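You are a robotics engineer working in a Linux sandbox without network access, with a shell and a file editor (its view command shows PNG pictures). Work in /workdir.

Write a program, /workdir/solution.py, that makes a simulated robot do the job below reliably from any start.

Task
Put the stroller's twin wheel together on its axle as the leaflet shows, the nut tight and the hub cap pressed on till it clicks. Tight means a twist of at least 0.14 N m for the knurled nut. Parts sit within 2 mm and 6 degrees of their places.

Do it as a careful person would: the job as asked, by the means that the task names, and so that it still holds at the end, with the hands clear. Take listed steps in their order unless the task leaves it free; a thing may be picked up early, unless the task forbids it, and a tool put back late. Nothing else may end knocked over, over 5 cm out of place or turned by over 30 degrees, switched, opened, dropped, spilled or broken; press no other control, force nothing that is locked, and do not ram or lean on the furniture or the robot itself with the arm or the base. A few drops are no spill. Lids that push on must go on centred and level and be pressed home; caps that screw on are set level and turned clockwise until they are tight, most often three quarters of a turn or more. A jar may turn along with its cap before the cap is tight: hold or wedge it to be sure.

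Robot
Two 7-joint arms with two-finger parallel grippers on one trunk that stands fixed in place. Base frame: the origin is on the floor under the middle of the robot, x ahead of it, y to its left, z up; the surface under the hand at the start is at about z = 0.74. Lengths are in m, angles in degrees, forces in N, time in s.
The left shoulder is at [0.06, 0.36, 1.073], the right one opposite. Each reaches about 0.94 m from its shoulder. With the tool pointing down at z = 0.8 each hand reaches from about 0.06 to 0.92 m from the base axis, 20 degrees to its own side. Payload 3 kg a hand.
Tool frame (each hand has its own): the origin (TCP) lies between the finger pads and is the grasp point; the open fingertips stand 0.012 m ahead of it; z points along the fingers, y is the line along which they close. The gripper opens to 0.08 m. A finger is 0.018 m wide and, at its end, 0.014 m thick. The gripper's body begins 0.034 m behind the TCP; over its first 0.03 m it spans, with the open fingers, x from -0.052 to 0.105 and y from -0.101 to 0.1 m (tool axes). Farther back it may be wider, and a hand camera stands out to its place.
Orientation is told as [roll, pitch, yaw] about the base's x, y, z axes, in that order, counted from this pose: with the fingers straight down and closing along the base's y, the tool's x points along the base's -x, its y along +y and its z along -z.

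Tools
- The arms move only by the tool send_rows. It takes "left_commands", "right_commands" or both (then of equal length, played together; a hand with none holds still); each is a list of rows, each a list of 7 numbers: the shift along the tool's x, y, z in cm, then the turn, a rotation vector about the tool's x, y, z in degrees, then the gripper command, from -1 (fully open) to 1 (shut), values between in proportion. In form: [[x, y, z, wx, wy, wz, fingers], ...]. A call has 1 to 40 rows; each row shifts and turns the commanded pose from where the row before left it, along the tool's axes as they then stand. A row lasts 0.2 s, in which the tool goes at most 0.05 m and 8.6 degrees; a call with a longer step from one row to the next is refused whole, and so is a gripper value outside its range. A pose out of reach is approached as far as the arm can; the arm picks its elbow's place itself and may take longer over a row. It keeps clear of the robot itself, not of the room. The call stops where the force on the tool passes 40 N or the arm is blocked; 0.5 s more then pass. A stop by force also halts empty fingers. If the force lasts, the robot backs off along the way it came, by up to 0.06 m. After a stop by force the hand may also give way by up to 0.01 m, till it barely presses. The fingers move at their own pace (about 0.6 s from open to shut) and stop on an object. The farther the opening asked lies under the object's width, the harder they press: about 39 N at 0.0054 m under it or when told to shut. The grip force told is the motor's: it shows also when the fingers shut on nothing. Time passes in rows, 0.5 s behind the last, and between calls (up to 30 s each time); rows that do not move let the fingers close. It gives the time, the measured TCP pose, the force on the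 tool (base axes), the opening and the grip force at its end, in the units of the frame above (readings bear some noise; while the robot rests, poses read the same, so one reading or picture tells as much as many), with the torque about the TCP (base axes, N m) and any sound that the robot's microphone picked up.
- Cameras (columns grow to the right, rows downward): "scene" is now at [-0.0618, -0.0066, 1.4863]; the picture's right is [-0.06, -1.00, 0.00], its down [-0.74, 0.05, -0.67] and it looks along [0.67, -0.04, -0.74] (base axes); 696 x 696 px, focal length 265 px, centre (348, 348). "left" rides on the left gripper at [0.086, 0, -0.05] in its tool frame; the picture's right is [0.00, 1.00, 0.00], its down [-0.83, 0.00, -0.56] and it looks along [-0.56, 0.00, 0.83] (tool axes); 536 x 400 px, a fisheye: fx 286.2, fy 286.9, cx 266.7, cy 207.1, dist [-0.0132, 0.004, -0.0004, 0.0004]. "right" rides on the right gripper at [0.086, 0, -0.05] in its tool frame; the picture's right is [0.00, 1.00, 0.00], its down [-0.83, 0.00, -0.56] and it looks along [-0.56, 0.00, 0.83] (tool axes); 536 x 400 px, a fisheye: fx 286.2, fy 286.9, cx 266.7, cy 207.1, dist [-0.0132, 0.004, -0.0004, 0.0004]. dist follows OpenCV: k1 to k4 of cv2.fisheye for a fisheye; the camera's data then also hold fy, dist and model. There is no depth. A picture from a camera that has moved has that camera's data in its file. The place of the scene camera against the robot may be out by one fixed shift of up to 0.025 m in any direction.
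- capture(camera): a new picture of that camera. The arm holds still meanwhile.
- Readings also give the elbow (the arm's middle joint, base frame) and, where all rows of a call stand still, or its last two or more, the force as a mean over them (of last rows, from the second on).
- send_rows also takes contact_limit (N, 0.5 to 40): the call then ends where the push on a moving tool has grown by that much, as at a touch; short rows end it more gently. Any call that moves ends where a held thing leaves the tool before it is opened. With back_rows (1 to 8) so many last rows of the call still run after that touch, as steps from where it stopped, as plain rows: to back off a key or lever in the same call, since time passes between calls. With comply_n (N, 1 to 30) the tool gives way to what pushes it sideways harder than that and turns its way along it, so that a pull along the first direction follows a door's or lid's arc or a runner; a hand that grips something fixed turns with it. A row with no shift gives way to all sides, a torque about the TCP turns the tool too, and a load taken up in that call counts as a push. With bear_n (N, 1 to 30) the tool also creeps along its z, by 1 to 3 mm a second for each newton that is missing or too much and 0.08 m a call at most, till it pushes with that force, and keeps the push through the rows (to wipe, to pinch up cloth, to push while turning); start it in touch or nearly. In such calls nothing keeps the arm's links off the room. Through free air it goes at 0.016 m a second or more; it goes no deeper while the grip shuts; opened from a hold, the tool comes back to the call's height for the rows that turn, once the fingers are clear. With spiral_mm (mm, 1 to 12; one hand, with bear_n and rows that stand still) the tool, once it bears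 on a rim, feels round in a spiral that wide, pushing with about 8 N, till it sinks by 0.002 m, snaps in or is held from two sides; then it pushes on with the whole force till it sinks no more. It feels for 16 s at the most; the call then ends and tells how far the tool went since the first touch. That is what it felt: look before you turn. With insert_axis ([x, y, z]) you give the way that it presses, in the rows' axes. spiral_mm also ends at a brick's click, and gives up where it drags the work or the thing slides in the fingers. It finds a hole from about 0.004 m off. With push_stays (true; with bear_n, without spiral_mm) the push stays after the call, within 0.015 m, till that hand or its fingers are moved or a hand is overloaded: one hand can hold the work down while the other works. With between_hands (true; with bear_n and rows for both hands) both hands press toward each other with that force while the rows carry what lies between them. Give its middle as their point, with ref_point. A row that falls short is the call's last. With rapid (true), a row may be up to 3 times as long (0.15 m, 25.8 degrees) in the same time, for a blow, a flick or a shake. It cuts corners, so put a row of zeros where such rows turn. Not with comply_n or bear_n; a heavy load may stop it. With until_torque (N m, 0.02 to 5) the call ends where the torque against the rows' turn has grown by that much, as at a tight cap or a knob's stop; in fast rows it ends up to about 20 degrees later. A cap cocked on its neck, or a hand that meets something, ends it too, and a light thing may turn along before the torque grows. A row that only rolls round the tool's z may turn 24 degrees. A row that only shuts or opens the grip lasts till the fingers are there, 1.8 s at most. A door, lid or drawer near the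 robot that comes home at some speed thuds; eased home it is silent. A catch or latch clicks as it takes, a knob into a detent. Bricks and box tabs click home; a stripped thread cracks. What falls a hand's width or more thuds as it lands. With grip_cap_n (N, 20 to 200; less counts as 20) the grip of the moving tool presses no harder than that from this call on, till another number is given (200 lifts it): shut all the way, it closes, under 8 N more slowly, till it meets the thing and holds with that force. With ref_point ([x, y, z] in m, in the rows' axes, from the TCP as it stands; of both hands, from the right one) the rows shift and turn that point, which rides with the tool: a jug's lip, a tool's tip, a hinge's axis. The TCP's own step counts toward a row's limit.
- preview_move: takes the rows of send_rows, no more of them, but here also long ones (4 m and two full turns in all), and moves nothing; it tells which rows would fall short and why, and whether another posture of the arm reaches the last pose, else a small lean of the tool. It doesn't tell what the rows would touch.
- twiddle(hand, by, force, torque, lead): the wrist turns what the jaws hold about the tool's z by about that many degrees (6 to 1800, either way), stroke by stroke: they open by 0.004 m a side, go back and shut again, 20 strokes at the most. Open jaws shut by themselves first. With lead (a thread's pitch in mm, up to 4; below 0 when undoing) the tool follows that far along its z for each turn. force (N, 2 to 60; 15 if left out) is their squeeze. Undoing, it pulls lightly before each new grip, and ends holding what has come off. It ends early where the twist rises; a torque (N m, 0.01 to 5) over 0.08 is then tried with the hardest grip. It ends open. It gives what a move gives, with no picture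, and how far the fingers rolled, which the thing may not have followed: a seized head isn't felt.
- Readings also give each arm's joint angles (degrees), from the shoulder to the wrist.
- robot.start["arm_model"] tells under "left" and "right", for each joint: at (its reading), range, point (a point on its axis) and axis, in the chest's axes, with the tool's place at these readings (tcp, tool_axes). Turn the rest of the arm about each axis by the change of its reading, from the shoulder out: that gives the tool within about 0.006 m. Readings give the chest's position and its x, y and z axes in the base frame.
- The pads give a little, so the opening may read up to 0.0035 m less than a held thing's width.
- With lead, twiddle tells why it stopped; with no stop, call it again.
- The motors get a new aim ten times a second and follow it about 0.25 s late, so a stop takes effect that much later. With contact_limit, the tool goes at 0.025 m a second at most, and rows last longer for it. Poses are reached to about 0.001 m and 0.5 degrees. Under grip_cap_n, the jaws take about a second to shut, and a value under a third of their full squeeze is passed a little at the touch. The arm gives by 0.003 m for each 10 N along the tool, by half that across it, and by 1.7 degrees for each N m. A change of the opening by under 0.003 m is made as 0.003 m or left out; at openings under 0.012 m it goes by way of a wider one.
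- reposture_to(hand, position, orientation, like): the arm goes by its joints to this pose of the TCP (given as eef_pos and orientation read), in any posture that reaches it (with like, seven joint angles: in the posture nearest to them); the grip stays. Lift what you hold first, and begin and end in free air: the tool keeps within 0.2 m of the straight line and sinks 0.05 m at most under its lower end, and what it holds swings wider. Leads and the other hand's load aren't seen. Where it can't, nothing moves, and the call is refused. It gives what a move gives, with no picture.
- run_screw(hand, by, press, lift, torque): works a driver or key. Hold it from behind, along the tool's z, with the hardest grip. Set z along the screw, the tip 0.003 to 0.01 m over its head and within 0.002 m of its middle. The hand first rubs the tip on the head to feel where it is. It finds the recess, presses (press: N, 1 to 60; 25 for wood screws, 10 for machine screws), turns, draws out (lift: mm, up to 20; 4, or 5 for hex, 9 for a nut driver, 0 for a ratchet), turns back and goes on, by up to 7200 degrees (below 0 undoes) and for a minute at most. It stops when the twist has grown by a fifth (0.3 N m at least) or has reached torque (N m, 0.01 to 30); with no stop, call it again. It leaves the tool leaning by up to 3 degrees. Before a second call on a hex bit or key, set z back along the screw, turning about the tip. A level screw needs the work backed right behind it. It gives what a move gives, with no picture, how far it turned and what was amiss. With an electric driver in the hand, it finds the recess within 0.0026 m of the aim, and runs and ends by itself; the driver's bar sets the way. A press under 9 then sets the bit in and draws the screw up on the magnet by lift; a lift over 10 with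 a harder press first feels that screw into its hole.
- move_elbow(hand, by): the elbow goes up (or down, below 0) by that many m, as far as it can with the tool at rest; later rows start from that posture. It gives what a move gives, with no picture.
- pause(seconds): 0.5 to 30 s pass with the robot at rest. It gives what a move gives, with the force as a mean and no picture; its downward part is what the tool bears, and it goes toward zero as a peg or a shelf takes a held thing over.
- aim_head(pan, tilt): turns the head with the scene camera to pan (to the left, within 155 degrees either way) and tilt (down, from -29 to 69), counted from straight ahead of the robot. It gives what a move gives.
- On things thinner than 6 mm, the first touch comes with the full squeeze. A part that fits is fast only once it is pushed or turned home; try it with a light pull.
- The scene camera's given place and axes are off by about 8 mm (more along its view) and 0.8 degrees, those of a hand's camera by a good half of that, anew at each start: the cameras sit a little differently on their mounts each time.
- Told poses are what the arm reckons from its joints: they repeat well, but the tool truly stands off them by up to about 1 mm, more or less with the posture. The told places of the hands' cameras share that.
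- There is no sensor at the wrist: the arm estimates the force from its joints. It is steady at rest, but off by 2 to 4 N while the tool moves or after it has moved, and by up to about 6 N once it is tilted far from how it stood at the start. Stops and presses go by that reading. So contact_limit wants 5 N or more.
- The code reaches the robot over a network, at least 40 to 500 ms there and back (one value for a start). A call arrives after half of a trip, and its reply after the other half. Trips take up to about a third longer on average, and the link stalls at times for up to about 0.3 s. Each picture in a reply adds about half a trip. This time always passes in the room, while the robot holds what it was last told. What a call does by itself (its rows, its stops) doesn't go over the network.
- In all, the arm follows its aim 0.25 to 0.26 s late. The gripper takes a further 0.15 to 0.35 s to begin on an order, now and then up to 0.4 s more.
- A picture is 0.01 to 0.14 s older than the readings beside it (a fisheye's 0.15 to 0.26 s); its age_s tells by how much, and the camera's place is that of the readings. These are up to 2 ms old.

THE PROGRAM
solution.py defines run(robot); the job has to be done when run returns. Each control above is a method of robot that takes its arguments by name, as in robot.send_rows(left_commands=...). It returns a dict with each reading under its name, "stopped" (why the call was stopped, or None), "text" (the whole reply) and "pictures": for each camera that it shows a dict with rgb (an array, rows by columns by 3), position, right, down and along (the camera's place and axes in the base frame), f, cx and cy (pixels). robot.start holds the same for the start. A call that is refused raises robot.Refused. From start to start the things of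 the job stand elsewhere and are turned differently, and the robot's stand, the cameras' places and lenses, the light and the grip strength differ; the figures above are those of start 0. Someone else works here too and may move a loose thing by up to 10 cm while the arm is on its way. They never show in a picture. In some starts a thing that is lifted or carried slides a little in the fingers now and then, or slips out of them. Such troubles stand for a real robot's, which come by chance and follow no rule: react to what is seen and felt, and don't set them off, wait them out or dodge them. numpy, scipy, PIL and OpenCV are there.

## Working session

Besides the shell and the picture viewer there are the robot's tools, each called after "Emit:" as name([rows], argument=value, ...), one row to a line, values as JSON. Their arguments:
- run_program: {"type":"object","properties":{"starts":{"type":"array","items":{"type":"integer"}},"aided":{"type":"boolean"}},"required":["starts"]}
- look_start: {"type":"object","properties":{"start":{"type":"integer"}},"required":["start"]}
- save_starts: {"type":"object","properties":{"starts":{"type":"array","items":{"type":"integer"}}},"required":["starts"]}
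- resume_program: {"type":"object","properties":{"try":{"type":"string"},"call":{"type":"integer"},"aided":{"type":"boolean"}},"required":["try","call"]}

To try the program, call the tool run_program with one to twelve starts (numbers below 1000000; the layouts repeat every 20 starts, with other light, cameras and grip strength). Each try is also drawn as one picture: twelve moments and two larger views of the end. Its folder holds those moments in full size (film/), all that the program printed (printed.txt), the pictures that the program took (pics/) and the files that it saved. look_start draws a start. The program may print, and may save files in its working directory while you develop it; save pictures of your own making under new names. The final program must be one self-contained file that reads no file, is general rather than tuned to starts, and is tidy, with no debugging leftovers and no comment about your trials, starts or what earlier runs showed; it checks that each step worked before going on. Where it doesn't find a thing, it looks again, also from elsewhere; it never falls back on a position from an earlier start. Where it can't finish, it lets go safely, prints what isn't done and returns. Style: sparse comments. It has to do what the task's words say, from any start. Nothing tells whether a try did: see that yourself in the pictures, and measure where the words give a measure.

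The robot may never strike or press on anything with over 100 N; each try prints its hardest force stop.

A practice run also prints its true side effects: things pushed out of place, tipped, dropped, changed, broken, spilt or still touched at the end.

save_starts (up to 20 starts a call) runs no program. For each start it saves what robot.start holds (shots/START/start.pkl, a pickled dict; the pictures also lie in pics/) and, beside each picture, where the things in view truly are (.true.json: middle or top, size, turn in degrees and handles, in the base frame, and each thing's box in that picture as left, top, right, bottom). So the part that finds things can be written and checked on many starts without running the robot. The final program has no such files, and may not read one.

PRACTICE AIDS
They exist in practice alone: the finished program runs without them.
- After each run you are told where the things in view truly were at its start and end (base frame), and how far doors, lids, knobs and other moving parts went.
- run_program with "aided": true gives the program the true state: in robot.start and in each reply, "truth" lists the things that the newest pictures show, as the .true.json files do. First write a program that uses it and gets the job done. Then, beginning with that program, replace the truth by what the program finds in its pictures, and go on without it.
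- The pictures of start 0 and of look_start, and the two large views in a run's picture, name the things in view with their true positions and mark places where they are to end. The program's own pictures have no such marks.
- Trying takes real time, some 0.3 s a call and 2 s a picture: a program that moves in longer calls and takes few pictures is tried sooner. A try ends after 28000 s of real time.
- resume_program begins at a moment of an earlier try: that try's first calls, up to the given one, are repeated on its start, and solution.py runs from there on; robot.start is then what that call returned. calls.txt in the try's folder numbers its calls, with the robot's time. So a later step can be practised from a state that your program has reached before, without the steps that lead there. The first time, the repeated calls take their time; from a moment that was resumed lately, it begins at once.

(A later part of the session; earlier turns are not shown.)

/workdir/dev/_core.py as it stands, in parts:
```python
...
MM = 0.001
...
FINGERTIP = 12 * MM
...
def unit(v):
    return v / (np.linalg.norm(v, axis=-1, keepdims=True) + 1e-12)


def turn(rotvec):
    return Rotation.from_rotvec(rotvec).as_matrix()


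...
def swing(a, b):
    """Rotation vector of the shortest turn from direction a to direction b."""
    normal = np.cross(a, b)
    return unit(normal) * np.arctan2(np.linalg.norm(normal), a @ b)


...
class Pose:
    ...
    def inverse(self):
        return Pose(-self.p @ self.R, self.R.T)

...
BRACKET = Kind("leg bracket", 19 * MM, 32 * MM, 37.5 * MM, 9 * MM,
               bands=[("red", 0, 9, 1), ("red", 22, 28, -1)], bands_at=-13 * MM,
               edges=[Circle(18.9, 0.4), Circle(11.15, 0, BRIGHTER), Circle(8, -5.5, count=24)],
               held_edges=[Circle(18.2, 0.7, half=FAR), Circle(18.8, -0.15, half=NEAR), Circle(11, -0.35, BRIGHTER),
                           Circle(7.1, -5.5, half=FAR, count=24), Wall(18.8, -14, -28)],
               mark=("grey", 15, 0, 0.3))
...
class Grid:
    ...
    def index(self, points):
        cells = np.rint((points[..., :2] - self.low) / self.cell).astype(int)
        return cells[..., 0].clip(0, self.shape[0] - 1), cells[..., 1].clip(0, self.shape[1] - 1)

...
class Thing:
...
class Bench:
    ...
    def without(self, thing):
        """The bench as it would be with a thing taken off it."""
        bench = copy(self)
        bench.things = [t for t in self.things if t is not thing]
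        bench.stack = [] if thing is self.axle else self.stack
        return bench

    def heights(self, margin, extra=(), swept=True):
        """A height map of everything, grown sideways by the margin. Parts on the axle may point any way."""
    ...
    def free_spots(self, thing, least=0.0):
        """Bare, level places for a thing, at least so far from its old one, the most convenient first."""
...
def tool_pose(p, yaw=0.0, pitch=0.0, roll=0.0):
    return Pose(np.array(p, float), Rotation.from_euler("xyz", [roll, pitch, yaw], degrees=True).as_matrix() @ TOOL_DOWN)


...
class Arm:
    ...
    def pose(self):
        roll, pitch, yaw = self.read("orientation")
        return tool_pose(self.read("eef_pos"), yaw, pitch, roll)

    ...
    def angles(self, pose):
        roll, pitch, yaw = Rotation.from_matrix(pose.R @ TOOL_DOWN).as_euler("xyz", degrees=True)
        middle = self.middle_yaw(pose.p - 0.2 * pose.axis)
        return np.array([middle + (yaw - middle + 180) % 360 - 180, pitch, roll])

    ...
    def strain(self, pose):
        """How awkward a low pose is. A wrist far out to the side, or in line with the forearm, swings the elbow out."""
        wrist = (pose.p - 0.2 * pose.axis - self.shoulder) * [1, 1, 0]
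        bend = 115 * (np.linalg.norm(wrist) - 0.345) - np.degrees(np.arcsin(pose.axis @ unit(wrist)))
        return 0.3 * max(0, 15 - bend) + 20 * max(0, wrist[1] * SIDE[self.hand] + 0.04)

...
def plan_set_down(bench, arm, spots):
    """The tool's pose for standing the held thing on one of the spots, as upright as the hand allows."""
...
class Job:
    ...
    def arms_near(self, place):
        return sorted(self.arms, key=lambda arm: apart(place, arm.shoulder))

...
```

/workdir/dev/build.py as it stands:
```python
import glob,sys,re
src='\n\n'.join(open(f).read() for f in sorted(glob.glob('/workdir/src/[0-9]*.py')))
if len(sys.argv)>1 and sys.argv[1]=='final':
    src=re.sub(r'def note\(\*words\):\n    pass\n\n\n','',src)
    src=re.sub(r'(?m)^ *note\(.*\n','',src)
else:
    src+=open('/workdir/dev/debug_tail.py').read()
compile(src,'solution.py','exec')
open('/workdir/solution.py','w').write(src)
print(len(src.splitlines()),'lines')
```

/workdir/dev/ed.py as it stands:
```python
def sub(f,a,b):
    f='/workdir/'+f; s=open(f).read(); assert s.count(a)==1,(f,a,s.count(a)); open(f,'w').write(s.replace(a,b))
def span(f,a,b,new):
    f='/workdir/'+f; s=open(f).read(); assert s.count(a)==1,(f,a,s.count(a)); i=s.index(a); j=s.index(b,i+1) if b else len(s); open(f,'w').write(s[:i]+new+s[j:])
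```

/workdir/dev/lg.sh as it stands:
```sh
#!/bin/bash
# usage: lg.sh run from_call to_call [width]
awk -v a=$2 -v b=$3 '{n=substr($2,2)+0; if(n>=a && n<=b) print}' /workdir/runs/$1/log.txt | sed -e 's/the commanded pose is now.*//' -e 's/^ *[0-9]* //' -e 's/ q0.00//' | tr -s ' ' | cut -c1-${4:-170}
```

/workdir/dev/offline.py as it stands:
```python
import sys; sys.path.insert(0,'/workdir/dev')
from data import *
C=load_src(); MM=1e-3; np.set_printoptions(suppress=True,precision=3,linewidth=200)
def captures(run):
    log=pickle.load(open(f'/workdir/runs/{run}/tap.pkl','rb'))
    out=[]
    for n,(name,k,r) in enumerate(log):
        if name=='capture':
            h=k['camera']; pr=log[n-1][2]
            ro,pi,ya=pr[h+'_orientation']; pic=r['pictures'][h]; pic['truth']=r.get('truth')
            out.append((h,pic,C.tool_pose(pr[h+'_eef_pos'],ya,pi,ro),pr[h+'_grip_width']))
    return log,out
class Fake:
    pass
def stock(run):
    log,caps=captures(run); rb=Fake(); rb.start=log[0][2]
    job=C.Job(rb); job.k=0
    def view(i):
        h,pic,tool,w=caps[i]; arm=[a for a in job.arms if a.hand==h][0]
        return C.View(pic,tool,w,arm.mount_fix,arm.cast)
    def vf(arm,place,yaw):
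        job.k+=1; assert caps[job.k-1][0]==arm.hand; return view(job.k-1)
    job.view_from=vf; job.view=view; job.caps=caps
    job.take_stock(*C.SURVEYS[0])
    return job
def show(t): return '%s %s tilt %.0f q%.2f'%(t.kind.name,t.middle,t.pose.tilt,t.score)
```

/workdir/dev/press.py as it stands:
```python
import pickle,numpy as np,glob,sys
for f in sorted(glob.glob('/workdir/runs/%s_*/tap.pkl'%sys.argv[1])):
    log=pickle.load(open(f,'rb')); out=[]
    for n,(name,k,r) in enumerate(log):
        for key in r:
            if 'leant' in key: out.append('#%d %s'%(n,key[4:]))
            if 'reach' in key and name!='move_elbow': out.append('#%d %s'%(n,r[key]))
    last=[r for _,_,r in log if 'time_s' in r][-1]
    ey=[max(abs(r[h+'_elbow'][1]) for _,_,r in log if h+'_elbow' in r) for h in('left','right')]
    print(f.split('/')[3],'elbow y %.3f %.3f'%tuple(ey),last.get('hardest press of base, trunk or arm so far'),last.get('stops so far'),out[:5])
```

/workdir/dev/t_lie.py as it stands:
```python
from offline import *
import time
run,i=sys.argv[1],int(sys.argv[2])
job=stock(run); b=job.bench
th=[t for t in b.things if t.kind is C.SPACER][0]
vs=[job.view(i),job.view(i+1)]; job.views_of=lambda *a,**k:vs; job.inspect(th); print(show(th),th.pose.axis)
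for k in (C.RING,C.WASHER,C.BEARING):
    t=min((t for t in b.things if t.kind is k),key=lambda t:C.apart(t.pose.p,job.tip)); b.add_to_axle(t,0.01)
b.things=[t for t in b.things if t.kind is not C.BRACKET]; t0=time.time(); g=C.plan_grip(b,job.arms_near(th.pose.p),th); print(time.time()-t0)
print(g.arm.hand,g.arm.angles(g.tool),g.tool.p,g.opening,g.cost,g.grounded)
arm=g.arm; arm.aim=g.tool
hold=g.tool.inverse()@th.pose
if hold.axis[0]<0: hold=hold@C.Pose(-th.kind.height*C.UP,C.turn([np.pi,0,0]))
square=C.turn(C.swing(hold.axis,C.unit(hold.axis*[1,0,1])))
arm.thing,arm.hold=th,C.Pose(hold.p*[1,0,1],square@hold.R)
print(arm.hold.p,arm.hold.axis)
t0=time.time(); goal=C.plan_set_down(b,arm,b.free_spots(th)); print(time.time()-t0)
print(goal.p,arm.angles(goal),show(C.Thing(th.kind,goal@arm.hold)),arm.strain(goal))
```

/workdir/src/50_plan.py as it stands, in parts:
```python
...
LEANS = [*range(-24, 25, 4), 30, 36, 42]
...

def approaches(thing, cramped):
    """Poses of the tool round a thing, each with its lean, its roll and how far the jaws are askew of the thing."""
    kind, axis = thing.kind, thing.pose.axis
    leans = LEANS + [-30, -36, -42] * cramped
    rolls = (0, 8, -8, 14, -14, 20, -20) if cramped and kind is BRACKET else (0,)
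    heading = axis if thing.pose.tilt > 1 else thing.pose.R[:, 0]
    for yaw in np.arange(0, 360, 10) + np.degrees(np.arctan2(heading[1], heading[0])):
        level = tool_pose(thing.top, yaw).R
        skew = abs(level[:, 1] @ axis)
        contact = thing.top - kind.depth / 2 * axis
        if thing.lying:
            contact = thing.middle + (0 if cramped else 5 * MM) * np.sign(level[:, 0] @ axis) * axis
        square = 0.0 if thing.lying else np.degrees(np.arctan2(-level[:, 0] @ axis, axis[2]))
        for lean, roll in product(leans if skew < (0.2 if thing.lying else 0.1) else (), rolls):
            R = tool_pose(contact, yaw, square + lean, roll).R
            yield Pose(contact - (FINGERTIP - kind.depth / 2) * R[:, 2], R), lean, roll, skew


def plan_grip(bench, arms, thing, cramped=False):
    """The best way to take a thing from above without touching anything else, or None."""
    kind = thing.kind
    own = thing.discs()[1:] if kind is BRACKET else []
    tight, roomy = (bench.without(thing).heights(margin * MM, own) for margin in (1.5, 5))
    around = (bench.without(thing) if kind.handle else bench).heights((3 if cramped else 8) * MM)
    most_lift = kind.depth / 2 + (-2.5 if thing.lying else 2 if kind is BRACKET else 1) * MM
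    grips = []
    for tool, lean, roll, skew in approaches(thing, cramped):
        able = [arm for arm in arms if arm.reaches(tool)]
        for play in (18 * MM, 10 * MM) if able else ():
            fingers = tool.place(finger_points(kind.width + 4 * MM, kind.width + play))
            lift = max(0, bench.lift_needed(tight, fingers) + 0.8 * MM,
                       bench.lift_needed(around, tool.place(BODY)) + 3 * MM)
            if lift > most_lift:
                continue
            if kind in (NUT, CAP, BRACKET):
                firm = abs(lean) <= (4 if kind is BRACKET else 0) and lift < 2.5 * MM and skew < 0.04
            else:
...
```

```bash
cd /workdir/dev; export OMP_NUM_THREADS=1; python3 - <<'E'
from ed import *
sub('src/50_plan.py',"""        contact = thing.top - kind.depth / 2 * axis
        if thing.lying:
            contact = thing.middle + (0 if cramped else 5 * MM) * np.sign(level[:, 0] @ axis) * axis
""","""        contact = thing.top - kind.depth / 2 * axis
        if thing.lying:
            contact = thing.middle + (3 if cramped else 5) * MM * np.sign(level[:, 0] @ axis) * axis
""")
sub('src/50_plan.py',"if skew < (0.2 if thing.lying else 0.1) else (), rolls):","if skew < (0.4 if thing.lying else 0.1) else (), rolls):")
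sub('src/50_plan.py',"for play in (18 * MM, 10 * MM) if able else ():","for play in (18 * MM, (10 + 15 * skew) * MM) if able else ():")
sub('src/50_plan.py',"leans = LEANS + [-30, -36, -42] * cramped","leans = LEANS + [-42, -36, -30, -18, -14] * cramped")
E
python3 t_lie.py 019_start3 53; sed -i 's/^b.things=\[t for t in b.things if t.kind is not C.BRACKET\]; t0/t0/' t_lie.py; python3 t_lie.py 019_start3 53
```

```text
spacer sleeve [0.873 0.257 0.747] tilt 89 q0.70 [-1.    -0.     0.011]
0.07767844200134277
spacer sleeve [0.873 0.257 0.747] tilt 89 q0.70 [-1.    -0.     0.011]
0.0887913703918457Traceback (most recent call last):
  File "/workdir/dev/t_lie.py", line 10, in <module>
    print(g.arm.hand,g.arm.angles(g.tool),g.tool.p,g.opening,g.cost,g.grounded)
          ^^^^^
AttributeError: 'NoneType' object has no attribute 'arm'
Traceback (most recent call last):
  File "/workdir/dev/t_lie.py", line 10, in <module>
    print(g.arm.hand,g.arm.angles(g.tool),g.tool.p,g.opening,g.cost,g.grounded)
          ^^^^^
AttributeError: 'NoneType' object has no attribute 'arm'
```

```bash
cd /workdir/dev; export OMP_NUM_THREADS=1; python3 - <<'E'
from ed import *
span('src/50_plan.py',"def approaches(thing, cramped):","def plan_grip(",'''def approaches(thing, cramped):
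    """Poses of the tool round a thing, each with its lean, its roll and how far the jaws are askew of the thing."""
    kind, axis = thing.kind, thing.pose.axis
    leans = LEANS + [-42, -36, -30, -18, -14] * cramped
    rolls = (0, 8, -8, 14, -14, 20, -20) if cramped and kind is BRACKET else (0,)
    heading = axis if thing.pose.tilt > 1 else thing.pose.R[:, 0]
    for yaw in np.arange(0, 360, 10) + np.degrees(np.arctan2(heading[1], heading[0])):
        level = tool_pose(thing.top, yaw).R
        skew = abs(level[:, 1] @ axis)
        if skew > (0.4 if thing.lying else 0.1):
            continue
        contacts = [thing.top - kind.depth / 2 * axis]
        square = np.degrees(np.arctan2(-level[:, 0] @ axis, axis[2]))
        if thing.lying:
            upper_end = np.sign(level[:, 0] @ axis) * axis
            contacts, square = [thing.middle + k * MM * upper_end for k in (5, 0, -4)[:1 + 2 * cramped]], 0.0
        for contact, lean, roll in product(contacts, leans, rolls):
            R = tool_pose(contact, yaw, square + lean, roll).R
            yield Pose(contact - (FINGERTIP - kind.depth / 2) * R[:, 2], R), lean, roll, skew


''')
E
python3 t_lie.py 019_start3 53; sed -i 's/^t0=time.time(); g=/b.things=[t for t in b.things if t.kind is not C.BRACKET]; &/' t_lie.py; python3 t_lie.py 019_start3 53
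```

```text
spacer sleeve [0.873 0.257 0.747] tilt 89 q0.70 [-1.    -0.     0.011]
0.19127392768859863
spacer sleeve [0.873 0.257 0.747] tilt 89 q0.70 [-1.    -0.     0.011]
0.15850281715393066
left [ -9.98 -18.    -0.  ] [0.876 0.257 0.755] 0.031000000000000003 11.849055137780509 True
[ 0.016 -0.     0.003] [ 0.948 -0.    -0.32 ]
1.767824411392212
[ 0.579 -0.151  0.764] [-174.98    46.543    0.   ] spacer sleeve [ 0.588 -0.15   0.763] tilt 25 q0.00 0.6934675582242917Traceback (most recent call last):
  File "/workdir/dev/t_lie.py", line 10, in <module>
    print(g.arm.hand,g.arm.angles(g.tool),g.tool.p,g.opening,g.cost,g.grounded)
          ^^^^^
AttributeError: 'NoneType' object has no attribute 'arm'
```

```bash
cd /workdir/dev; export OMP_NUM_THREADS=1; grep -i "sleev" ../runs/019_start15/log.txt | grep -v stock | cut -c1-170 | head; cat >> t_lie.py <<'E'
rng=np.random.default_rng(0)
for k in range(8):
    a=rng.uniform(0,6.28); ax=np.array([np.cos(a),np.sin(a),0]); p=np.array([rng.uniform(.45,.8),rng.uniform(-.3,.3),0]); 
    if b.without(th).heights(0.05)[b.grid.index(p)]>.752: continue
    p[2]=b.floor[b.grid.index(p)]+.007
    th.pose=C.Pose(p+.011*ax,C.turn(C.swing(C.UP,ax)))
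    g=C.plan_grip(b,job.arms_near(p),th); arm=g.arm; arm.aim=g.tool
    hold=g.tool.inverse()@th.pose
    if hold.axis[0]<0: hold=hold@C.Pose(-th.kind.height*C.UP,C.turn([np.pi,0,0]))
    square=C.turn(C.swing(hold.axis,C.unit(hold.axis*[1,0,1])))
    arm.thing,arm.hold=th,C.Pose(hold.p*[1,0,1],square@hold.R)
    goal=C.plan_set_down(b,arm,b.free_spots(th))
    print(p,arm.hand,arm.angles(g.tool).round(),arm.hold.p,'->',arm.angles(goal).round(),show(C.Thing(th.kind,goal@arm.hold)),'strain %.1f'%arm.strain(goal))
E
python3 t_lie.py 019_start3 53
```

```text
 412 #293 p60 == spacer sleeve
 419 #299 p62 inspect [sleev 0.885,0.289,0.7610 t0 q0.83 err 0.7,1.0,0.0 T0]
 419 #299 p62 grip left [-15. -16.   0.] open 0.031 firm 1 gr 0 cost 2.0 [sleev 0.885,0.289,0.7610 t0 q0.52 err 0.7,1.0,0.0 T0]
 441 #310 p63 took 0.0132 [sleev 0.884,0.290,0.7803 t0 q0.00 err -0.0,1.6,19.3 T0]
 452 #318 p65 in hand [ 0.   0.3 -0.  -0.3  0.4  0.1] share 0.63 [sleev 0.497,-0.099,0.8798 t0 q0.00 err 0.7,1.1,-1.2 T0]
 463 #327 p66 in hand [-0.1 -0.1 -0.3 -0.   0.   0. ] share 0.63 [sleev 0.495,-0.098,0.8592 t0 q0.00 err 1.2,1.1,-0.8 T1]
 477 #338 p68 on axle -2.3 [sleev 0.495,-0.098,0.7927 t0 q0.00 err 1.0,0.9,-2.3 T0]
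spacer sleeve [0.873 0.257 0.747] tilt 89 q0.70 [-1.    -0.     0.011]
0.16686201095581055
left [ -9.98 -18.    -0.  ] [0.876 0.257 0.755] 0.031000000000000003 11.849055137780509 True
[ 0.016 -0.     0.003] [ 0.948 -0.    -0.32 ]
1.5052998065948486
[ 0.579 -0.151  0.764] [-174.98    46.543    0.   ] spacer sleeve [ 0.588 -0.15   0.763] tilt 25 q0.00 0.6934675582242917Traceback (most recent call last):
  File "/workdir/dev/t_lie.py", line 25, in <module>
    g=C.plan_grip(b,job.arms_near(p),th); arm=g.arm; arm.aim=g.tool
                                              ^^^^^
AttributeError: 'NoneType' object has no attribute 'arm'
```

```bash
cd /workdir/dev; export OMP_NUM_THREADS=1; sed -i 's/g=C.plan_grip(b,job.arms_near(p),th); arm=g.arm; arm.aim=g.tool/g=C.plan_grip(b,job.arms_near(p),th)\n    if not g: print(p,ax,"none"); continue\n    arm=g.arm; arm.aim=g.tool/; s/range(8)/range(30)/' t_lie.py; python3 t_lie.py 019_start3 53 | tail -n +6
```

```text
[ 0.579 -0.151  0.764] [-174.98    46.543    0.   ] spacer sleeve [ 0.588 -0.15   0.763] tilt 25 q0.00 0.6934675582242917
[ 0.544 -0.275  0.747] [-0.654 -0.757  0.   ] none
[0.735 0.248 0.757] left [-174.  -24.    0.] [0.008 0.    0.006] -> [-84.  46.  -0.] spacer sleeve [0.746 0.22  0.763] tilt 20 q0.00 strain 0.0
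[0.462 0.138 0.747] right [129. -16.   0.] [0.007 0.    0.006] -> [129.  46.   0.] spacer sleeve [0.472 0.076 0.753] tilt 27 q0.00 strain 0.0
[ 0.598 -0.283  0.757] right [-72. -24.   0.] [0.008 0.    0.006] -> [93. 46. -0.] spacer sleeve [ 0.59  -0.238  0.763] tilt 20 q0.00 strain 0.0
[ 0.586 -0.219  0.757] right [ 68. -24.   0.] [0.008 0.    0.006] -> [98. 46. -0.] spacer sleeve [ 0.59  -0.238  0.763] tilt 20 q0.00 strain 0.0
[ 0.634 -0.114  0.757] right [ 80. -12.   0.] [0.007 0.    0.006] -> [95. 48.  0.] spacer sleeve [ 0.588 -0.15   0.763] tilt 30 q0.00 strain 0.0
[0.761 0.26  0.757] left [ -5. -20.  -0.] [0.007 0.    0.006] -> [-170.   55.    0.] spacer sleeve [ 0.588 -0.15   0.762] tilt 15 q0.00 strain 0.0
[ 0.65  -0.107  0.757] right [129.  -8.   0.] [ 0.006 -0.     0.006] -> [129.  48.   0.] spacer sleeve [ 0.582 -0.19   0.763] tilt 34 q0.00 strain 0.0
[ 0.568 -0.065  0.757] right [34. -8.  0.] [ 0.007 -0.     0.007] -> [ 4. 47. -0.] spacer sleeve [ 0.588 -0.15   0.763] tilt 35 q0.00 strain 0.0
[0.53  0.074 0.747] right [-40. -24.   0.] [0.008 0.    0.006] -> [-40.  47.   0.] spacer sleeve [0.428 0.    0.753] tilt 19 q0.00 strain 0.0
[0.741 0.172 0.757] left [-150.  -12.    0.] [ 0.007 -0.     0.006] -> [-105.   48.    0.] spacer sleeve [0.746 0.262 0.763] tilt 30 q0.00 strain 0.0
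[ 0.503 -0.03   0.747] right [-59. -24.   0.] [ 0.008 -0.     0.006] -> [-59.  46.   0.] spacer sleeve [0.428 0.    0.753] tilt 20 q0.00 strain 0.0
[ 0.531 -0.269  0.747] right [-73. -16.   0.] [ 0.007 -0.     0.006] -> [107.  47.  -0.] spacer sleeve [ 0.59  -0.238  0.763] tilt 27 q0.00 strain 0.0
[ 0.519 -0.246  0.747] right [146. -16.   0.] [ 0.007 -0.     0.006] -> [116.  47.   0.] spacer sleeve [ 0.59  -0.238  0.763] tilt 27 q0.00 strain 0.0
[0.555 0.103 0.747] [-0.876 -0.482  0.   ] none
[ 0.784 -0.     0.757] right [158.  16.   0.] [ 0.004 -0.     0.009] -> [113.  48.   0.] spacer sleeve [ 0.59  -0.238  0.762] tilt 58 q0.00 strain 0.0
[0.611 0.155 0.757] right [-19. -24.   0.] [ 0.008 -0.     0.006] -> [146.  47.   0.] spacer sleeve [0.524 0.176 0.753] tilt 19 q0.00 strain 0.0
[0.635 0.171 0.757] right [ -1. -24.  -0.] [0.008 0.    0.006] -> [149.  46.   0.] spacer sleeve [0.524 0.176 0.753] tilt 20 q0.00 strain 0.0
[0.49  0.137 0.747] left [-205.  -16.    0.] [0.007 0.    0.006] -> [-175.   56.    0.] spacer sleeve [ 0.588 -0.15   0.763] tilt 17 q0.00 strain 1.6
```

```bash
cd /workdir; python3 dev/build.py
```

```text
1822 lines
```

Emit:
run_program(starts=[3,43,63,2,30,15,4,7,10,12], aided=true)

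```text
start 3: the program ran to its end; ended at 792 s after 508 calls; force stops 0; side effects: none; picture: runs/021_start3/film.png
truly, at the start (base frame, m): axle wheel middle [0.668, 0.035, 0.807], turned -90.0 degrees; brake ring middle [0.585, 0.17, 0.754], turned -171.0 degrees; nylon washer middle [0.623, 0.26, 0.759], turned -90.0 degrees; ball bearing middle [0.693, 0.295, 0.761], turned -90.0 degrees; spacer sleeve middle [0.874, 0.257, 0.746], turned -91.0 degrees; ball bearing middle [0.693, 0.355, 0.761], turned -90.0 degrees; nylon washer middle [0.623, 0.315, 0.759], turned -90.0 degrees; loose wheel middle [0.767, -0.177, 0.763], turned -122.0 degrees; nylon washer middle [0.623, 0.37, 0.759], turned -90.0 degrees; leg bracket middle [0.821, 0.135, 0.766], turned 108.0 degrees; knurled nut middle [0.552, -0.036, 0.753], turned 58.0 degrees; hub cap middle [0.706, -0.323, 0.765], turned 47.0 degrees; blue work board middle [0.708, 0.035, 0.749], turned -90.0 degrees
truly, at the end (base frame, m): axle wheel middle [0.665, 0.038, 0.807], turned -89.0 degrees; brake ring middle [0.665, 0.039, 0.78], turned 166.0 degrees; nylon washer middle [0.665, 0.039, 0.785], turned -122.0 degrees; ball bearing middle [0.665, 0.038, 0.79], turned 177.0 degrees; spacer sleeve middle [0.541, -0.218, 0.746], turned 154.0 degrees; ball bearing middle [0.693, 0.355, 0.761], turned -90.0 degrees; loose wheel middle [0.767, -0.177, 0.763], turned -122.0 degrees; leg bracket middle [0.821, 0.135, 0.766], turned 112.0 degrees; knurled nut middle [0.552, -0.036, 0.753], turned 58.0 degrees; hub cap middle [0.706, -0.323, 0.765], turned 47.0 degrees
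Not finished: the spacer sleeve could not be put in its place. Still to go on: spacer sleeve, leg bracket, bearing, washer, loose wheel, washer, knurled nut, hub cap.
cpu 39 s; flags:  220 #143 p30 !! stopped in row 6 (left hand): the held thing left the tool; the commanded pose is now the mea |  220 #143 p30 SETBACK the washer slipped out of the fingers |  432 #281 p55 !! stopped in row 3 (left hand): the held thing left the tool; the commanded pose is now the mea |  432 #281 p55 SETBACK the leg bracket slipped out of the fingers |  476 #307 p58 !! stopped in row 6 (left hand): the held thing left the tool; the commanded pose is now the mea |  476 #307 p58 SETBACK the spacer sleeve slipped out of the fingers |  618 #385 p68 !!  ['left hand out of reach, approached as far as the arm can'] |  618 #385 p68 SETBACK the left hand could not reach its aim |  620 #386 p68 !!  [' spirals 1

start 43: the program ran to its end; ended at 1410 s after 954 calls; force stops 0; side effects: none; picture: runs/021_start43/film.png
truly, at the start (base frame, m): axle wheel middle [0.668, 0.035, 0.807], turned -90.0 degrees; brake ring middle [0.585, 0.17, 0.754], turned -171.0 degrees; nylon washer middle [0.623, 0.26, 0.759], turned -90.0 degrees; ball bearing middle [0.693, 0.295, 0.761], turned -90.0 degrees; spacer sleeve middle [0.874, 0.257, 0.746], turned -91.0 degrees; ball bearing middle [0.693, 0.355, 0.761], turned -90.0 degrees; nylon washer middle [0.623, 0.315, 0.759], turned -90.0 degrees; loose wheel middle [0.767, -0.177, 0.763], turned -122.0 degrees; nylon washer middle [0.623, 0.37, 0.759], turned -90.0 degrees; leg bracket middle [0.821, 0.135, 0.766], turned 108.0 degrees; knurled nut middle [0.552, -0.036, 0.753], turned 58.0 degrees; hub cap middle [0.706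, -0.323, 0.765], turned 47.0 degrees; blue work board middle [0.708, 0.035, 0.749], turned -90.0 degrees; twin wheel leaflet middle [0.984, -0.027, 0.873], turned -91.0 degrees
truly, at the end (base frame, m): axle wheel middle [0.668, 0.04, 0.807], turned -88.0 degrees; brake ring middle [0.668, 0.04, 0.78], turned 158.0 degrees; loose wheel middle [0.668, 0.039, 0.838], turned -90.0 degrees; nylon washer middle [0.668, 0.039, 0.853], turned 166.0 degrees; leg bracket middle [0.669, 0.041, 0.804], turned -113.0 degrees; knurled nut middle [0.668, 0.04, 0.862], turned -166.0 degrees; hub cap middle [0.668, 0.039, 0.859], turned 90.0 degrees
The twin wheel is assembled, with the nut tight and the cap clicked on.
cpu 39 s; flags:  188 #140 p30 !! stopped in row 5 (left hand): the held thing left the tool; the commanded pose is now the mea |  188 #140 p30 SETBACK the washer slipped out of the fingers |  362 #277 p55 !! stopped in row 5 (left hand): the held thing left the tool; the commanded pose is now the mea |  362 #277 p55 SETBACK the leg bracket slipped out of the fingers |  445 #327 p63 SETBACK the spacer sleeve is not where it was |  694 #496 p93 !! stopped in row 7 (left hand): the held thing left the tool; the commanded pose is now the mea |  694 #496 p93 SETBACK the bearing slipped out of the fingers |  741 #529 p98 !! stopped in row 4 (left hand): the held thing left the tool; the commanded pose is now the  spirals 2

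start 63: the program ran to its end; ended at 1393 s after 920 calls; force stops 0; side effects: none; picture: runs/021_start63/film.png
truly, at the start (base frame, m): axle wheel middle [0.668, 0.035, 0.807], turned -90.0 degrees; brake ring middle [0.585, 0.17, 0.754], turned -171.0 degrees; nylon washer middle [0.623, 0.26, 0.759], turned -90.0 degrees; ball bearing middle [0.693, 0.295, 0.761], turned -90.0 degrees; spacer sleeve middle [0.874, 0.257, 0.746], turned -91.0 degrees; ball bearing middle [0.693, 0.355, 0.761], turned -90.0 degrees; nylon washer middle [0.623, 0.315, 0.759], turned -90.0 degrees; loose wheel middle [0.767, -0.177, 0.763], turned -122.0 degrees; nylon washer middle [0.623, 0.37, 0.759], turned -90.0 degrees; leg bracket middle [0.821, 0.135, 0.766], turned 108.0 degrees; knurled nut middle [0.552, -0.036, 0.753], turned 58.0 degrees; hub cap middle [0.706, -0.323, 0.765], turned 47.0 degrees; blue work board middle [0.708, 0.035, 0.749], turned -90.0 degrees
truly, at the end (base frame, m): axle wheel middle [0.669, 0.037, 0.807], turned -89.0 degrees; brake ring middle [0.669, 0.037, 0.78], turned 167.0 degrees; loose wheel middle [0.669, 0.037, 0.838], turned -87.0 degrees; nylon washer middle [0.669, 0.036, 0.853], turned 137.0 degrees; leg bracket middle [0.669, 0.038, 0.805], turned -102.0 degrees; knurled nut middle [0.669, 0.037, 0.862], turned -163.0 degrees; hub cap middle [0.669, 0.037, 0.859], turned 89.0 degrees
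truly, parts that move: shoe proofer bottle trigger turns from 0 (shut) to 20 (open) degrees: -0 at the start, -0 to -0 on the way, -0 at the end
The twin wheel is assembled, with the nut tight and the cap clicked on.
cpu 36 s; flags:  spirals 2

start 2: the program ran to its end; ended at 1428 s after 915 calls; force stops 0; side effects: none; picture: runs/021_start2/film.png
truly, at the start (base frame, m): axle wheel middle [0.718, -0.015, 0.807], turned -90.0 degrees; brake ring middle [0.551, 0.048, 0.744], turned 43.0 degrees; nylon washer middle [0.673, 0.21, 0.759], turned -90.0 degrees; ball bearing middle [0.743, 0.245, 0.761], turned -90.0 degrees; spacer sleeve middle [0.796, 0.276, 0.761], turned 178.0 degrees; ball bearing middle [0.743, 0.305, 0.761], turned -90.0 degrees; nylon washer middle [0.673, 0.265, 0.759], turned -90.0 degrees; loose wheel middle [0.846, -0.212, 0.763], turned -175.0 degrees; nylon washer middle [0.673, 0.32, 0.759], turned -90.0 degrees; leg bracket middle [0.848, 0.108, 0.766], turned 85.0 degrees; knurled nut middle [0.571, -0.108, 0.746], turned -165.0 degrees; hub cap middle [0.629, -0.355, 0.765], turned -158.0 degrees; blue work board middle [0.758, -0.015, 0.749], turned -90.0 degrees
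truly, at the end (base frame, m): axle wheel middle [0.716, -0.011, 0.807], turned -91.0 degrees; brake ring middle [0.716, -0.012, 0.78], turned 31.0 degrees; loose wheel middle [0.716, -0.011, 0.838], turned -106.0 degrees; nylon washer middle [0.716, -0.011, 0.853], turned -134.0 degrees; leg bracket middle [0.715, -0.01, 0.805], turned -47.0 degrees; knurled nut middle [0.716, -0.011, 0.862], turned -6.0 degrees; hub cap middle [0.716, -0.011, 0.859], turned -115.0 degrees
The twin wheel is assembled, with the nut tight and the cap clicked on.
cpu 34 s; flags:  202 #144 p30 !! stopped in row 5 (left hand): the held thing left the tool; the commanded pose is now the mea |  202 #144 p30 SETBACK the washer slipped out of the fingers |  441 #318 p61 SETBACK the leg bracket is not where it was |  501 #356 p68 !! stopped in row 28 (left hand): the held thing left the tool; the commanded pose is now the me |  501 #356 p68 SETBACK the leg bracket slipped out of the fingers |  691 #484 p89 !! stopped in row 7 (left hand): the held thing left the tool; the commanded pose is now the mea |  691 #484 p89 SETBACK the washer slipped out of the fingers spirals 2

start 30: the program ran to its end; ended at 1367 s after 832 calls; force stops 0; side effects: none; picture: runs/021_start30/film.png
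truly, at the start (base frame, m): axle wheel middle [0.533, -0.069, 0.804], turned -85.0 degrees; brake ring middle [0.654, 0.076, 0.754], turned -54.0 degrees; nylon washer middle [0.623, 0.16, 0.759], turned -90.0 degrees; ball bearing middle [0.693, 0.195, 0.761], turned -90.0 degrees; spacer sleeve middle [0.753, 0.18, 0.761], turned -69.0 degrees; ball bearing middle [0.693, 0.255, 0.761], turned -90.0 degrees; nylon washer middle [0.623, 0.215, 0.759], turned -90.0 degrees; loose wheel middle [0.755, -0.157, 0.763], turned -152.0 degrees; nylon washer middle [0.623, 0.27, 0.759], turned -90.0 degrees; leg bracket middle [0.838, 0.1, 0.766], turned -93.0 degrees; knurled nut middle [0.618, -0.21, 0.756], turned -90.0 degrees; hub cap middle [0.651, -0.435, 0.765], turned -170.0 degrees; blue work board middle [0.708, -0.065, 0.749], turned -90.0 degrees; twin wheel leaflet middle [0.988, -0.122, 0.873], turned -91.0 degrees
truly, at the end (base frame, m): axle wheel middle [0.45, -0.078, 0.797], turned -90.0 degrees; brake ring middle [0.449, -0.078, 0.77], turned -84.0 degrees; loose wheel middle [0.45, -0.077, 0.828], turned -125.0 degrees; nylon washer middle [0.45, -0.077, 0.843], turned -69.0 degrees; leg bracket middle [0.448, -0.077, 0.795], turned -44.0 degrees; knurled nut middle [0.45, -0.078, 0.852], turned 58.0 degrees; hub cap middle [0.45, -0.077, 0.849], turned -119.0 degrees; blue work board middle [0.708, -0.065, 0.749], turned -90.0 degrees
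The twin wheel is assembled, with the nut tight and the cap clicked on.
cpu 33 s; flags:  184 #129 p27 !! stopped in row 5 (left hand): the held thing left the tool; the commanded pose is now the mea |  184 #129 p27 SETBACK the brake ring slipped out of the fingers spirals 2

start 15: the program ran to its end; ended at 1290 s after 858 calls; force stops 0; side effects: none; picture: runs/021_start15/film.png
truly, at the start (base frame, m): axle wheel middle [0.59, -0.138, 0.805], turned -167.0 degrees; brake ring middle [0.671, 0.095, 0.754], turned 2.0 degrees; nylon washer middle [0.673, 0.21, 0.759], turned -90.0 degrees; ball bearing middle [0.743, 0.245, 0.761], turned -90.0 degrees; spacer sleeve middle [0.884, 0.288, 0.761], turned -147.0 degrees; ball bearing middle [0.743, 0.305, 0.761], turned -90.0 degrees; nylon washer middle [0.673, 0.265, 0.759], turned -90.0 degrees; loose wheel middle [0.793, -0.215, 0.763], turned -70.0 degrees; nylon washer middle [0.673, 0.32, 0.759], turned -90.0 degrees; leg bracket middle [0.788, -0.022, 0.766], turned 7.0 degrees; knurled nut middle [0.617, 0.018, 0.756], turned 108.0 degrees; hub cap middle [0.698, -0.371, 0.765], turned 90.0 degrees; blue work board middle [0.758, -0.015, 0.749], turned -90.0 degrees
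truly, at the end (base frame, m): axle wheel middle [0.46, -0.082, 0.797], turned -171.0 degrees; brake ring middle [0.46, -0.082, 0.77], turned -21.0 degrees; loose wheel middle [0.46, -0.082, 0.828], turned -45.0 degrees; leg bracket middle [0.46, -0.08, 0.795], turned -77.0 degrees; knurled nut middle [0.46, -0.082, 0.852], turned -88.0 degrees; hub cap middle [0.46, -0.082, 0.849], turned 144.0 degrees
truly, parts that move: shoe proofer bottle trigger turns from 0 (shut) to 20 (open) degrees: -0 at the start, -0 to -0 on the way, -0 at the end
The twin wheel is assembled, with the nut tight and the cap clicked on.
cpu 32 s; flags:  796 #571 p99 !! stopped in row 3 (left hand): the held thing left the tool; the commanded pose is now the mea |  796 #571 p99 SETBACK the washer slipped out of the fingers spirals 2

start 4: the program ran to its end; ended at 1214 s after 803 calls; force stops 0; side effects: none; picture: runs/021_start4/film.png
truly, at the start (base frame, m): axle wheel middle [0.618, -0.065, 0.807], turned -90.0 degrees; brake ring middle [0.621, 0.081, 0.754], turned -56.0 degrees; nylon washer middle [0.573, 0.16, 0.759], turned -90.0 degrees; ball bearing middle [0.643, 0.195, 0.761], turned -90.0 degrees; spacer sleeve middle [0.756, 0.191, 0.761], turned 159.0 degrees; ball bearing middle [0.643, 0.255, 0.761], turned -90.0 degrees; nylon washer middle [0.573, 0.215, 0.759], turned -90.0 degrees; loose wheel middle [0.693, -0.265, 0.763], turned -70.0 degrees; nylon washer middle [0.573, 0.27, 0.759], turned -90.0 degrees; leg bracket middle [0.779, 0.041, 0.766], turned -103.0 degrees; knurled nut middle [0.515, -0.097, 0.756], turned -42.0 degrees; hub cap middle [0.531, -0.42, 0.765], turned -70.0 degrees; blue work board middle [0.658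, -0.065, 0.749], turned -90.0 degrees; twin wheel leaflet middle [0.947, -0.069, 0.873], turned -92.0 degrees
truly, at the end (base frame, m): axle wheel middle [0.62, -0.062, 0.807], turned -91.0 degrees; brake ring middle [0.62, -0.062, 0.78], turned -81.0 degrees; loose wheel middle [0.62, -0.062, 0.838], turned -49.0 degrees; nylon washer middle [0.62, -0.063, 0.853], turned -131.0 degrees; leg bracket middle [0.62, -0.061, 0.805], turned -94.0 degrees; knurled nut middle [0.62, -0.062, 0.862], turned 100.0 degrees; hub cap middle [0.62, -0.062, 0.859], turned -17.0 degrees; blue work board middle [0.659, -0.064, 0.749], turned -90.0 degrees
The twin wheel is assembled, with the nut tight and the cap clicked on.
cpu 30 s; flags:  spirals 0

start 7: the program ran to its end; ended at 1331 s after 811 calls; force stops 0; side effects: none; picture: runs/021_start7/film.png
truly, at the start (base frame, m): axle wheel middle [0.6, -0.04, 0.807], turned -87.0 degrees; brake ring middle [0.689, 0.077, 0.754], turned -84.0 degrees; nylon washer middle [0.623, 0.16, 0.759], turned -90.0 degrees; ball bearing middle [0.693, 0.195, 0.761], turned -90.0 degrees; spacer sleeve middle [0.757, 0.193, 0.761], turned 20.0 degrees; ball bearing middle [0.693, 0.255, 0.761], turned -90.0 degrees; nylon washer middle [0.623, 0.215, 0.759], turned -90.0 degrees; loose wheel middle [0.791, -0.229, 0.763], turned 84.0 degrees; nylon washer middle [0.623, 0.27, 0.759], turned -90.0 degrees; leg bracket middle [0.829, 0.07, 0.766], turned -107.0 degrees; knurled nut middle [0.489, -0.099, 0.746], turned 118.0 degrees; hub cap middle [0.683, -0.373, 0.765], turned 93.0 degrees; blue work board middle [0.708, -0.065, 0.749], turned -90.0 degrees
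truly, at the end (base frame, m): axle wheel middle [0.601, -0.038, 0.807], turned -86.0 degrees; brake ring middle [0.602, -0.038, 0.78], turned -104.0 degrees; loose wheel middle [0.602, -0.038, 0.838], turned 115.0 degrees; nylon washer middle [0.602, -0.038, 0.853], turned -131.0 degrees; leg bracket middle [0.602, -0.037, 0.805], turned -103.0 degrees; knurled nut middle [0.601, -0.038, 0.862], turned -85.0 degrees; hub cap middle [0.602, -0.038, 0.859], turned 143.0 degrees; blue work board middle [0.709, -0.064, 0.749], turned -90.0 degrees
The twin wheel is assembled, with the nut tight and the cap clicked on.
cpu 32 s; flags:  spirals 2

start 10: the program ran to its end; ended at 1579 s after 933 calls; force stops 0; side effects: none; picture: runs/021_start10/film.png
truly, at the start (base frame, m): axle wheel middle [0.533, -0.069, 0.804], turned -85.0 degrees; brake ring middle [0.654, 0.076, 0.754], turned -54.0 degrees; nylon washer middle [0.623, 0.16, 0.759], turned -90.0 degrees; ball bearing middle [0.693, 0.195, 0.761], turned -90.0 degrees; spacer sleeve middle [0.753, 0.18, 0.761], turned -69.0 degrees; ball bearing middle [0.693, 0.255, 0.761], turned -90.0 degrees; nylon washer middle [0.623, 0.215, 0.759], turned -90.0 degrees; loose wheel middle [0.755, -0.157, 0.763], turned -152.0 degrees; nylon washer middle [0.623, 0.27, 0.759], turned -90.0 degrees; leg bracket middle [0.838, 0.1, 0.766], turned -93.0 degrees; knurled nut middle [0.618, -0.21, 0.756], turned -90.0 degrees; hub cap middle [0.651, -0.435, 0.765], turned -170.0 degrees; blue work board middle [0.708, -0.065, 0.749], turned -90.0 degrees
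truly, at the end (base frame, m): axle wheel middle [0.456, -0.049, 0.797], turned -77.0 degrees; brake ring middle [0.456, -0.049, 0.77], turned -68.0 degrees; loose wheel middle [0.456, -0.049, 0.828], turned -117.0 degrees; nylon washer middle [0.456, -0.049, 0.843], turned -90.0 degrees; leg bracket middle [0.455, -0.049, 0.795], turned -35.0 degrees; knurled nut middle [0.456, -0.049, 0.852], turned 80.0 degrees; hub cap middle [0.456, -0.049, 0.849], turned -117.0 degrees; blue work board middle [0.708, -0.065, 0.749], turned -90.0 degrees
truly, parts that move: shoe proofer bottle trigger turns from 0 (shut) to 20 (open) degrees: -0 at the start, -0 to -0 on the way, -0 at the end
The twin wheel is assembled, with the nut tight and the cap clicked on.
cpu 31 s; flags: 1039 #642 p108 SETBACK the knurled nut is not where it was spirals 4

start 12: the program ran to its end; ended at 1307 s after 808 calls; force stops 0; side effects: none; picture: runs/021_start12/film.png
truly, at the start (base frame, m): axle wheel middle [0.668, -0.065, 0.807], turned -90.0 degrees; brake ring middle [0.486, -0.084, 0.744], turned 110.0 degrees; nylon washer middle [0.623, 0.16, 0.759], turned -90.0 degrees; ball bearing middle [0.693, 0.195, 0.761], turned -90.0 degrees; spacer sleeve middle [0.699, 0.069, 0.761], turned -13.0 degrees; ball bearing middle [0.693, 0.255, 0.761], turned -90.0 degrees; nylon washer middle [0.623, 0.215, 0.759], turned -90.0 degrees; loose wheel middle [0.718, -0.245, 0.763], turned 7.0 degrees; nylon washer middle [0.623, 0.27, 0.759], turned -90.0 degrees; leg bracket middle [0.778, 0.082, 0.766], turned -82.0 degrees; knurled nut middle [0.521, -0.009, 0.746], turned -32.0 degrees; hub cap middle [0.563, -0.388, 0.765], turned 22.0 degrees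; blue work board middle [0.708, -0.065, 0.749], turned -90.0 degrees; twin wheel leaflet middle [0.974, -0.039, 0.873], turned -90.0 degrees
truly, at the end (base frame, m): axle wheel middle [0.661, -0.059, 0.807], turned -83.0 degrees; brake ring middle [0.661, -0.059, 0.78], turned 127.0 degrees; loose wheel middle [0.661, -0.059, 0.838], turned 15.0 degrees; leg bracket middle [0.661, -0.058, 0.805], turned -99.0 degrees; knurled nut middle [0.661, -0.059, 0.862], turned 80.0 degrees; hub cap middle [0.661, -0.059, 0.859], turned 74.0 degrees; blue work board middle [0.709, -0.065, 0.749], turned -90.0 degrees
The twin wheel is assembled, with the nut tight and the cap clicked on.
cpu 29 s; flags:  spirals 2
```

```bash
cd /workdir/dev; export OMP_NUM_THREADS=1; python3 press.py 021; bash lg.sh 021_start3 260 520 190 | grep -v " dz \| axle "
```

```text
021_start10 elbow y 0.400 0.398 None None []
021_start12 elbow y 0.389 0.388 None None []
021_start15 elbow y 0.384 0.398 None None []
021_start2 elbow y 0.376 0.376 None None []
021_start3 elbow y 0.387 0.370 None None ['#385 row 7 (row 7: the arm would meet the other arm; short by 0.001 m and 4.0 degrees)', '#386 row 1 (row 1: the arm would meet the other arm; short by 0.003 m and 7.0 degrees)']
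021_start30 elbow y 0.403 0.407 None None []
021_start4 elbow y 0.399 0.391 None None []
021_start43 elbow y 0.381 0.378 None None []
021_start63 elbow y 0.380 0.385 None None []
021_start7 elbow y 0.388 0.388 None None []
#260 p52 inspect [sleev 0.873,0.257,0.7469 t89 q0.57 err -1.0,0.5,0.9 T90]
#260 p52 ROOM [brack 0.815,0.132,0.7660 t0 q0.66 err -5.8,-2.5,0.0 T0]
#266 p54 inspect [brack 0.820,0.136,0.7660 t0 q0.65 err -0.9,1.0,-0.0 T0]
#266 p54 grip left [-23. -4. 0.] open 0.056 firm 0 gr 0 cost 13.9 [brack 0.820,0.136,0.7660 t0 q0.66 err -0.9,1.0,-0.0 T0]
#270 p55 pregrasp [ 0.14 0.51 -0. ] share 0.65
#280 p55 took 0.0363 [brack 0.821,0.136,0.7854 t0 err -0.5,1.5,19.4 T0]
#281 p55 !! stopped in row 3 (left hand): the held thing left the tool; 
#281 p55 SETBACK the leg bracket slipped out of the fingers
#291 p57 inspect [sleev 0.873,0.257,0.7469 t90 q0.59 err -1.1,0.4,0.9 T90]
#291 p57 grip left [-10. -18. -0.] open 0.031 firm 0 gr 1 cost 11.8 [sleev 0.873,0.257,0.7469 t90 q0.71 err -1.1,0.4,0.9 T90]
#295 p58 pregrasp [ 1.23 -0.01 0. ] share 0.33
#306 p58 took 0.0121 [sleev 0.875,0.258,0.7667 t86 err 0.5,1.0,20.7 T90]
#307 p58 !! stopped in row 6 (left hand): the held thing left the tool; 
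#307 p58 SETBACK the spacer sleeve slipped out of the fingers
#324 p62 inspect [sleev 0.870,0.248,0.7468 t89 q0.54 err -0.9,0.2,0.8 T90]
#324 p62 grip left [-11. -18. -0.] open 0.031 firm 0 gr 1 cost 11.8 [sleev 0.870,0.248,0.7468 t89 q0.71 err -0.9,0.2,0.8 T90]
#328 p63 pregrasp [1.85 0.12 0. ] share 0.33
#335 p63 took 0.0121 [sleev 0.872,0.249,0.7660 t86 err 1.2,1.3,20.0 T90]
#342 p63 laid [-1.33 -0.31 1.07] [-176. 49. 0.] [sleev 0.589,-0.148,0.7638 t20 err -282.3,-396.3,17.8 T90]
#349 p63 posture [ -2. -11. -0. 146. -0. 45. -92.] [ 0.2 0.2 -0.3]
#362 p67 inspect [sleev 0.601,-0.147,0.7568 t89 q0.77 err 0.1,0.4,0.8 T90]
#362 p67 grip left [ 6. -24. 0.] open 0.031 firm 0 gr 1 cost 9.6 [sleev 0.601,-0.147,0.7568 t89 q0.71 err 0.1,0.4,0.8 T90]
#369 p68 pregrasp [-1.09 -0.08 -0. ] share 0.63
#380 p68 took 0.0121 [sleev 0.599,-0.146,0.7760 t91 err -1.6,1.1,20.0 T90]
#383 p68 posture [40. 41. 6. 82. -5. 53. 8.] [0. 0.4 0.4]
#385 p68 !! ['left hand out of reach, approached as far as the arm can']
#385 p68 SETBACK the left hand could not reach its aim
#386 p68 !! ['left hand out of reach, approached as far as the arm can']
#406 p72 inspect [sleev 0.588,-0.161,0.7570 t99 q0.49 err -1.2,-1.1,1.0 T90]
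#406 p72 grip right [51. -8. 0.] open 0.031 firm 0 gr 1 cost 9.6 [sleev 0.588,-0.161,0.7570 t99 q0.71 err -1.2,-1.1,1.0 T90]
#410 p73 pregrasp [0.61 1.25 0. ] share 0.48
#415 p73 touch -0.6
#419 p73 took 0.0121 [sleev 0.588,-0.160,0.7778 t81 err -0.7,-0.0,21.8 T90]
#420 p73 !! stopped in row 7 (right hand): the held thing left the tool; 
#420 p73 HEARD thud
#420 p73 SETBACK the spacer sleeve slipped out of the fingers
#434 p77 inspect [sleev 0.541,-0.218,0.7467 t89 q0.77 err 0.4,0.2,0.7 T90]
#440 p79 inspect [sleev 0.541,-0.218,0.7470 t90 q0.62 err 0.4,-0.1,1.0 T90]
#440 p79 ROOM
#446 p81 inspect [sleev 0.541,-0.218,0.7470 t90 q0.65 err 0.4,0.1,1.0 T90]
#446 p81 SETBACK there is no room to grip the spacer sleeve
#460 p85 inspect [sleev 0.542,-0.218,0.7469 t90 q0.60 err 0.6,0.1,0.9 T90]
#460 p85 ROOM
#466 p87 inspect [sleev 0.542,-0.218,0.7470 t90 q0.67 err 0.5,0.5,1.0 T90]
#466 p87 SETBACK there is no room to grip the spacer sleeve
#479 p91 inspect [sleev 0.541,-0.218,0.7470 t90 q0.58 err 0.3,-0.2,1.0 T90]
#479 p91 ROOM
#485 p93 inspect [sleev 0.541,-0.217,0.7482 t83 q0.63 err 0.5,0.7,2.2 T90]
#485 p93 SETBACK there is no room to grip the spacer sleeve
#499 p97 inspect [sleev 0.542,-0.218,0.7469 t90 q0.62 err 0.7,0.4,0.9 T90]
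#499 p97 ROOM
#505 p99 inspect [sleev 0.541,-0.217,0.7500 t82 q0.64 err 0.3,0.8,4.0 T90]
#505 p99 SETBACK there is no room to grip the spacer sleeve
```

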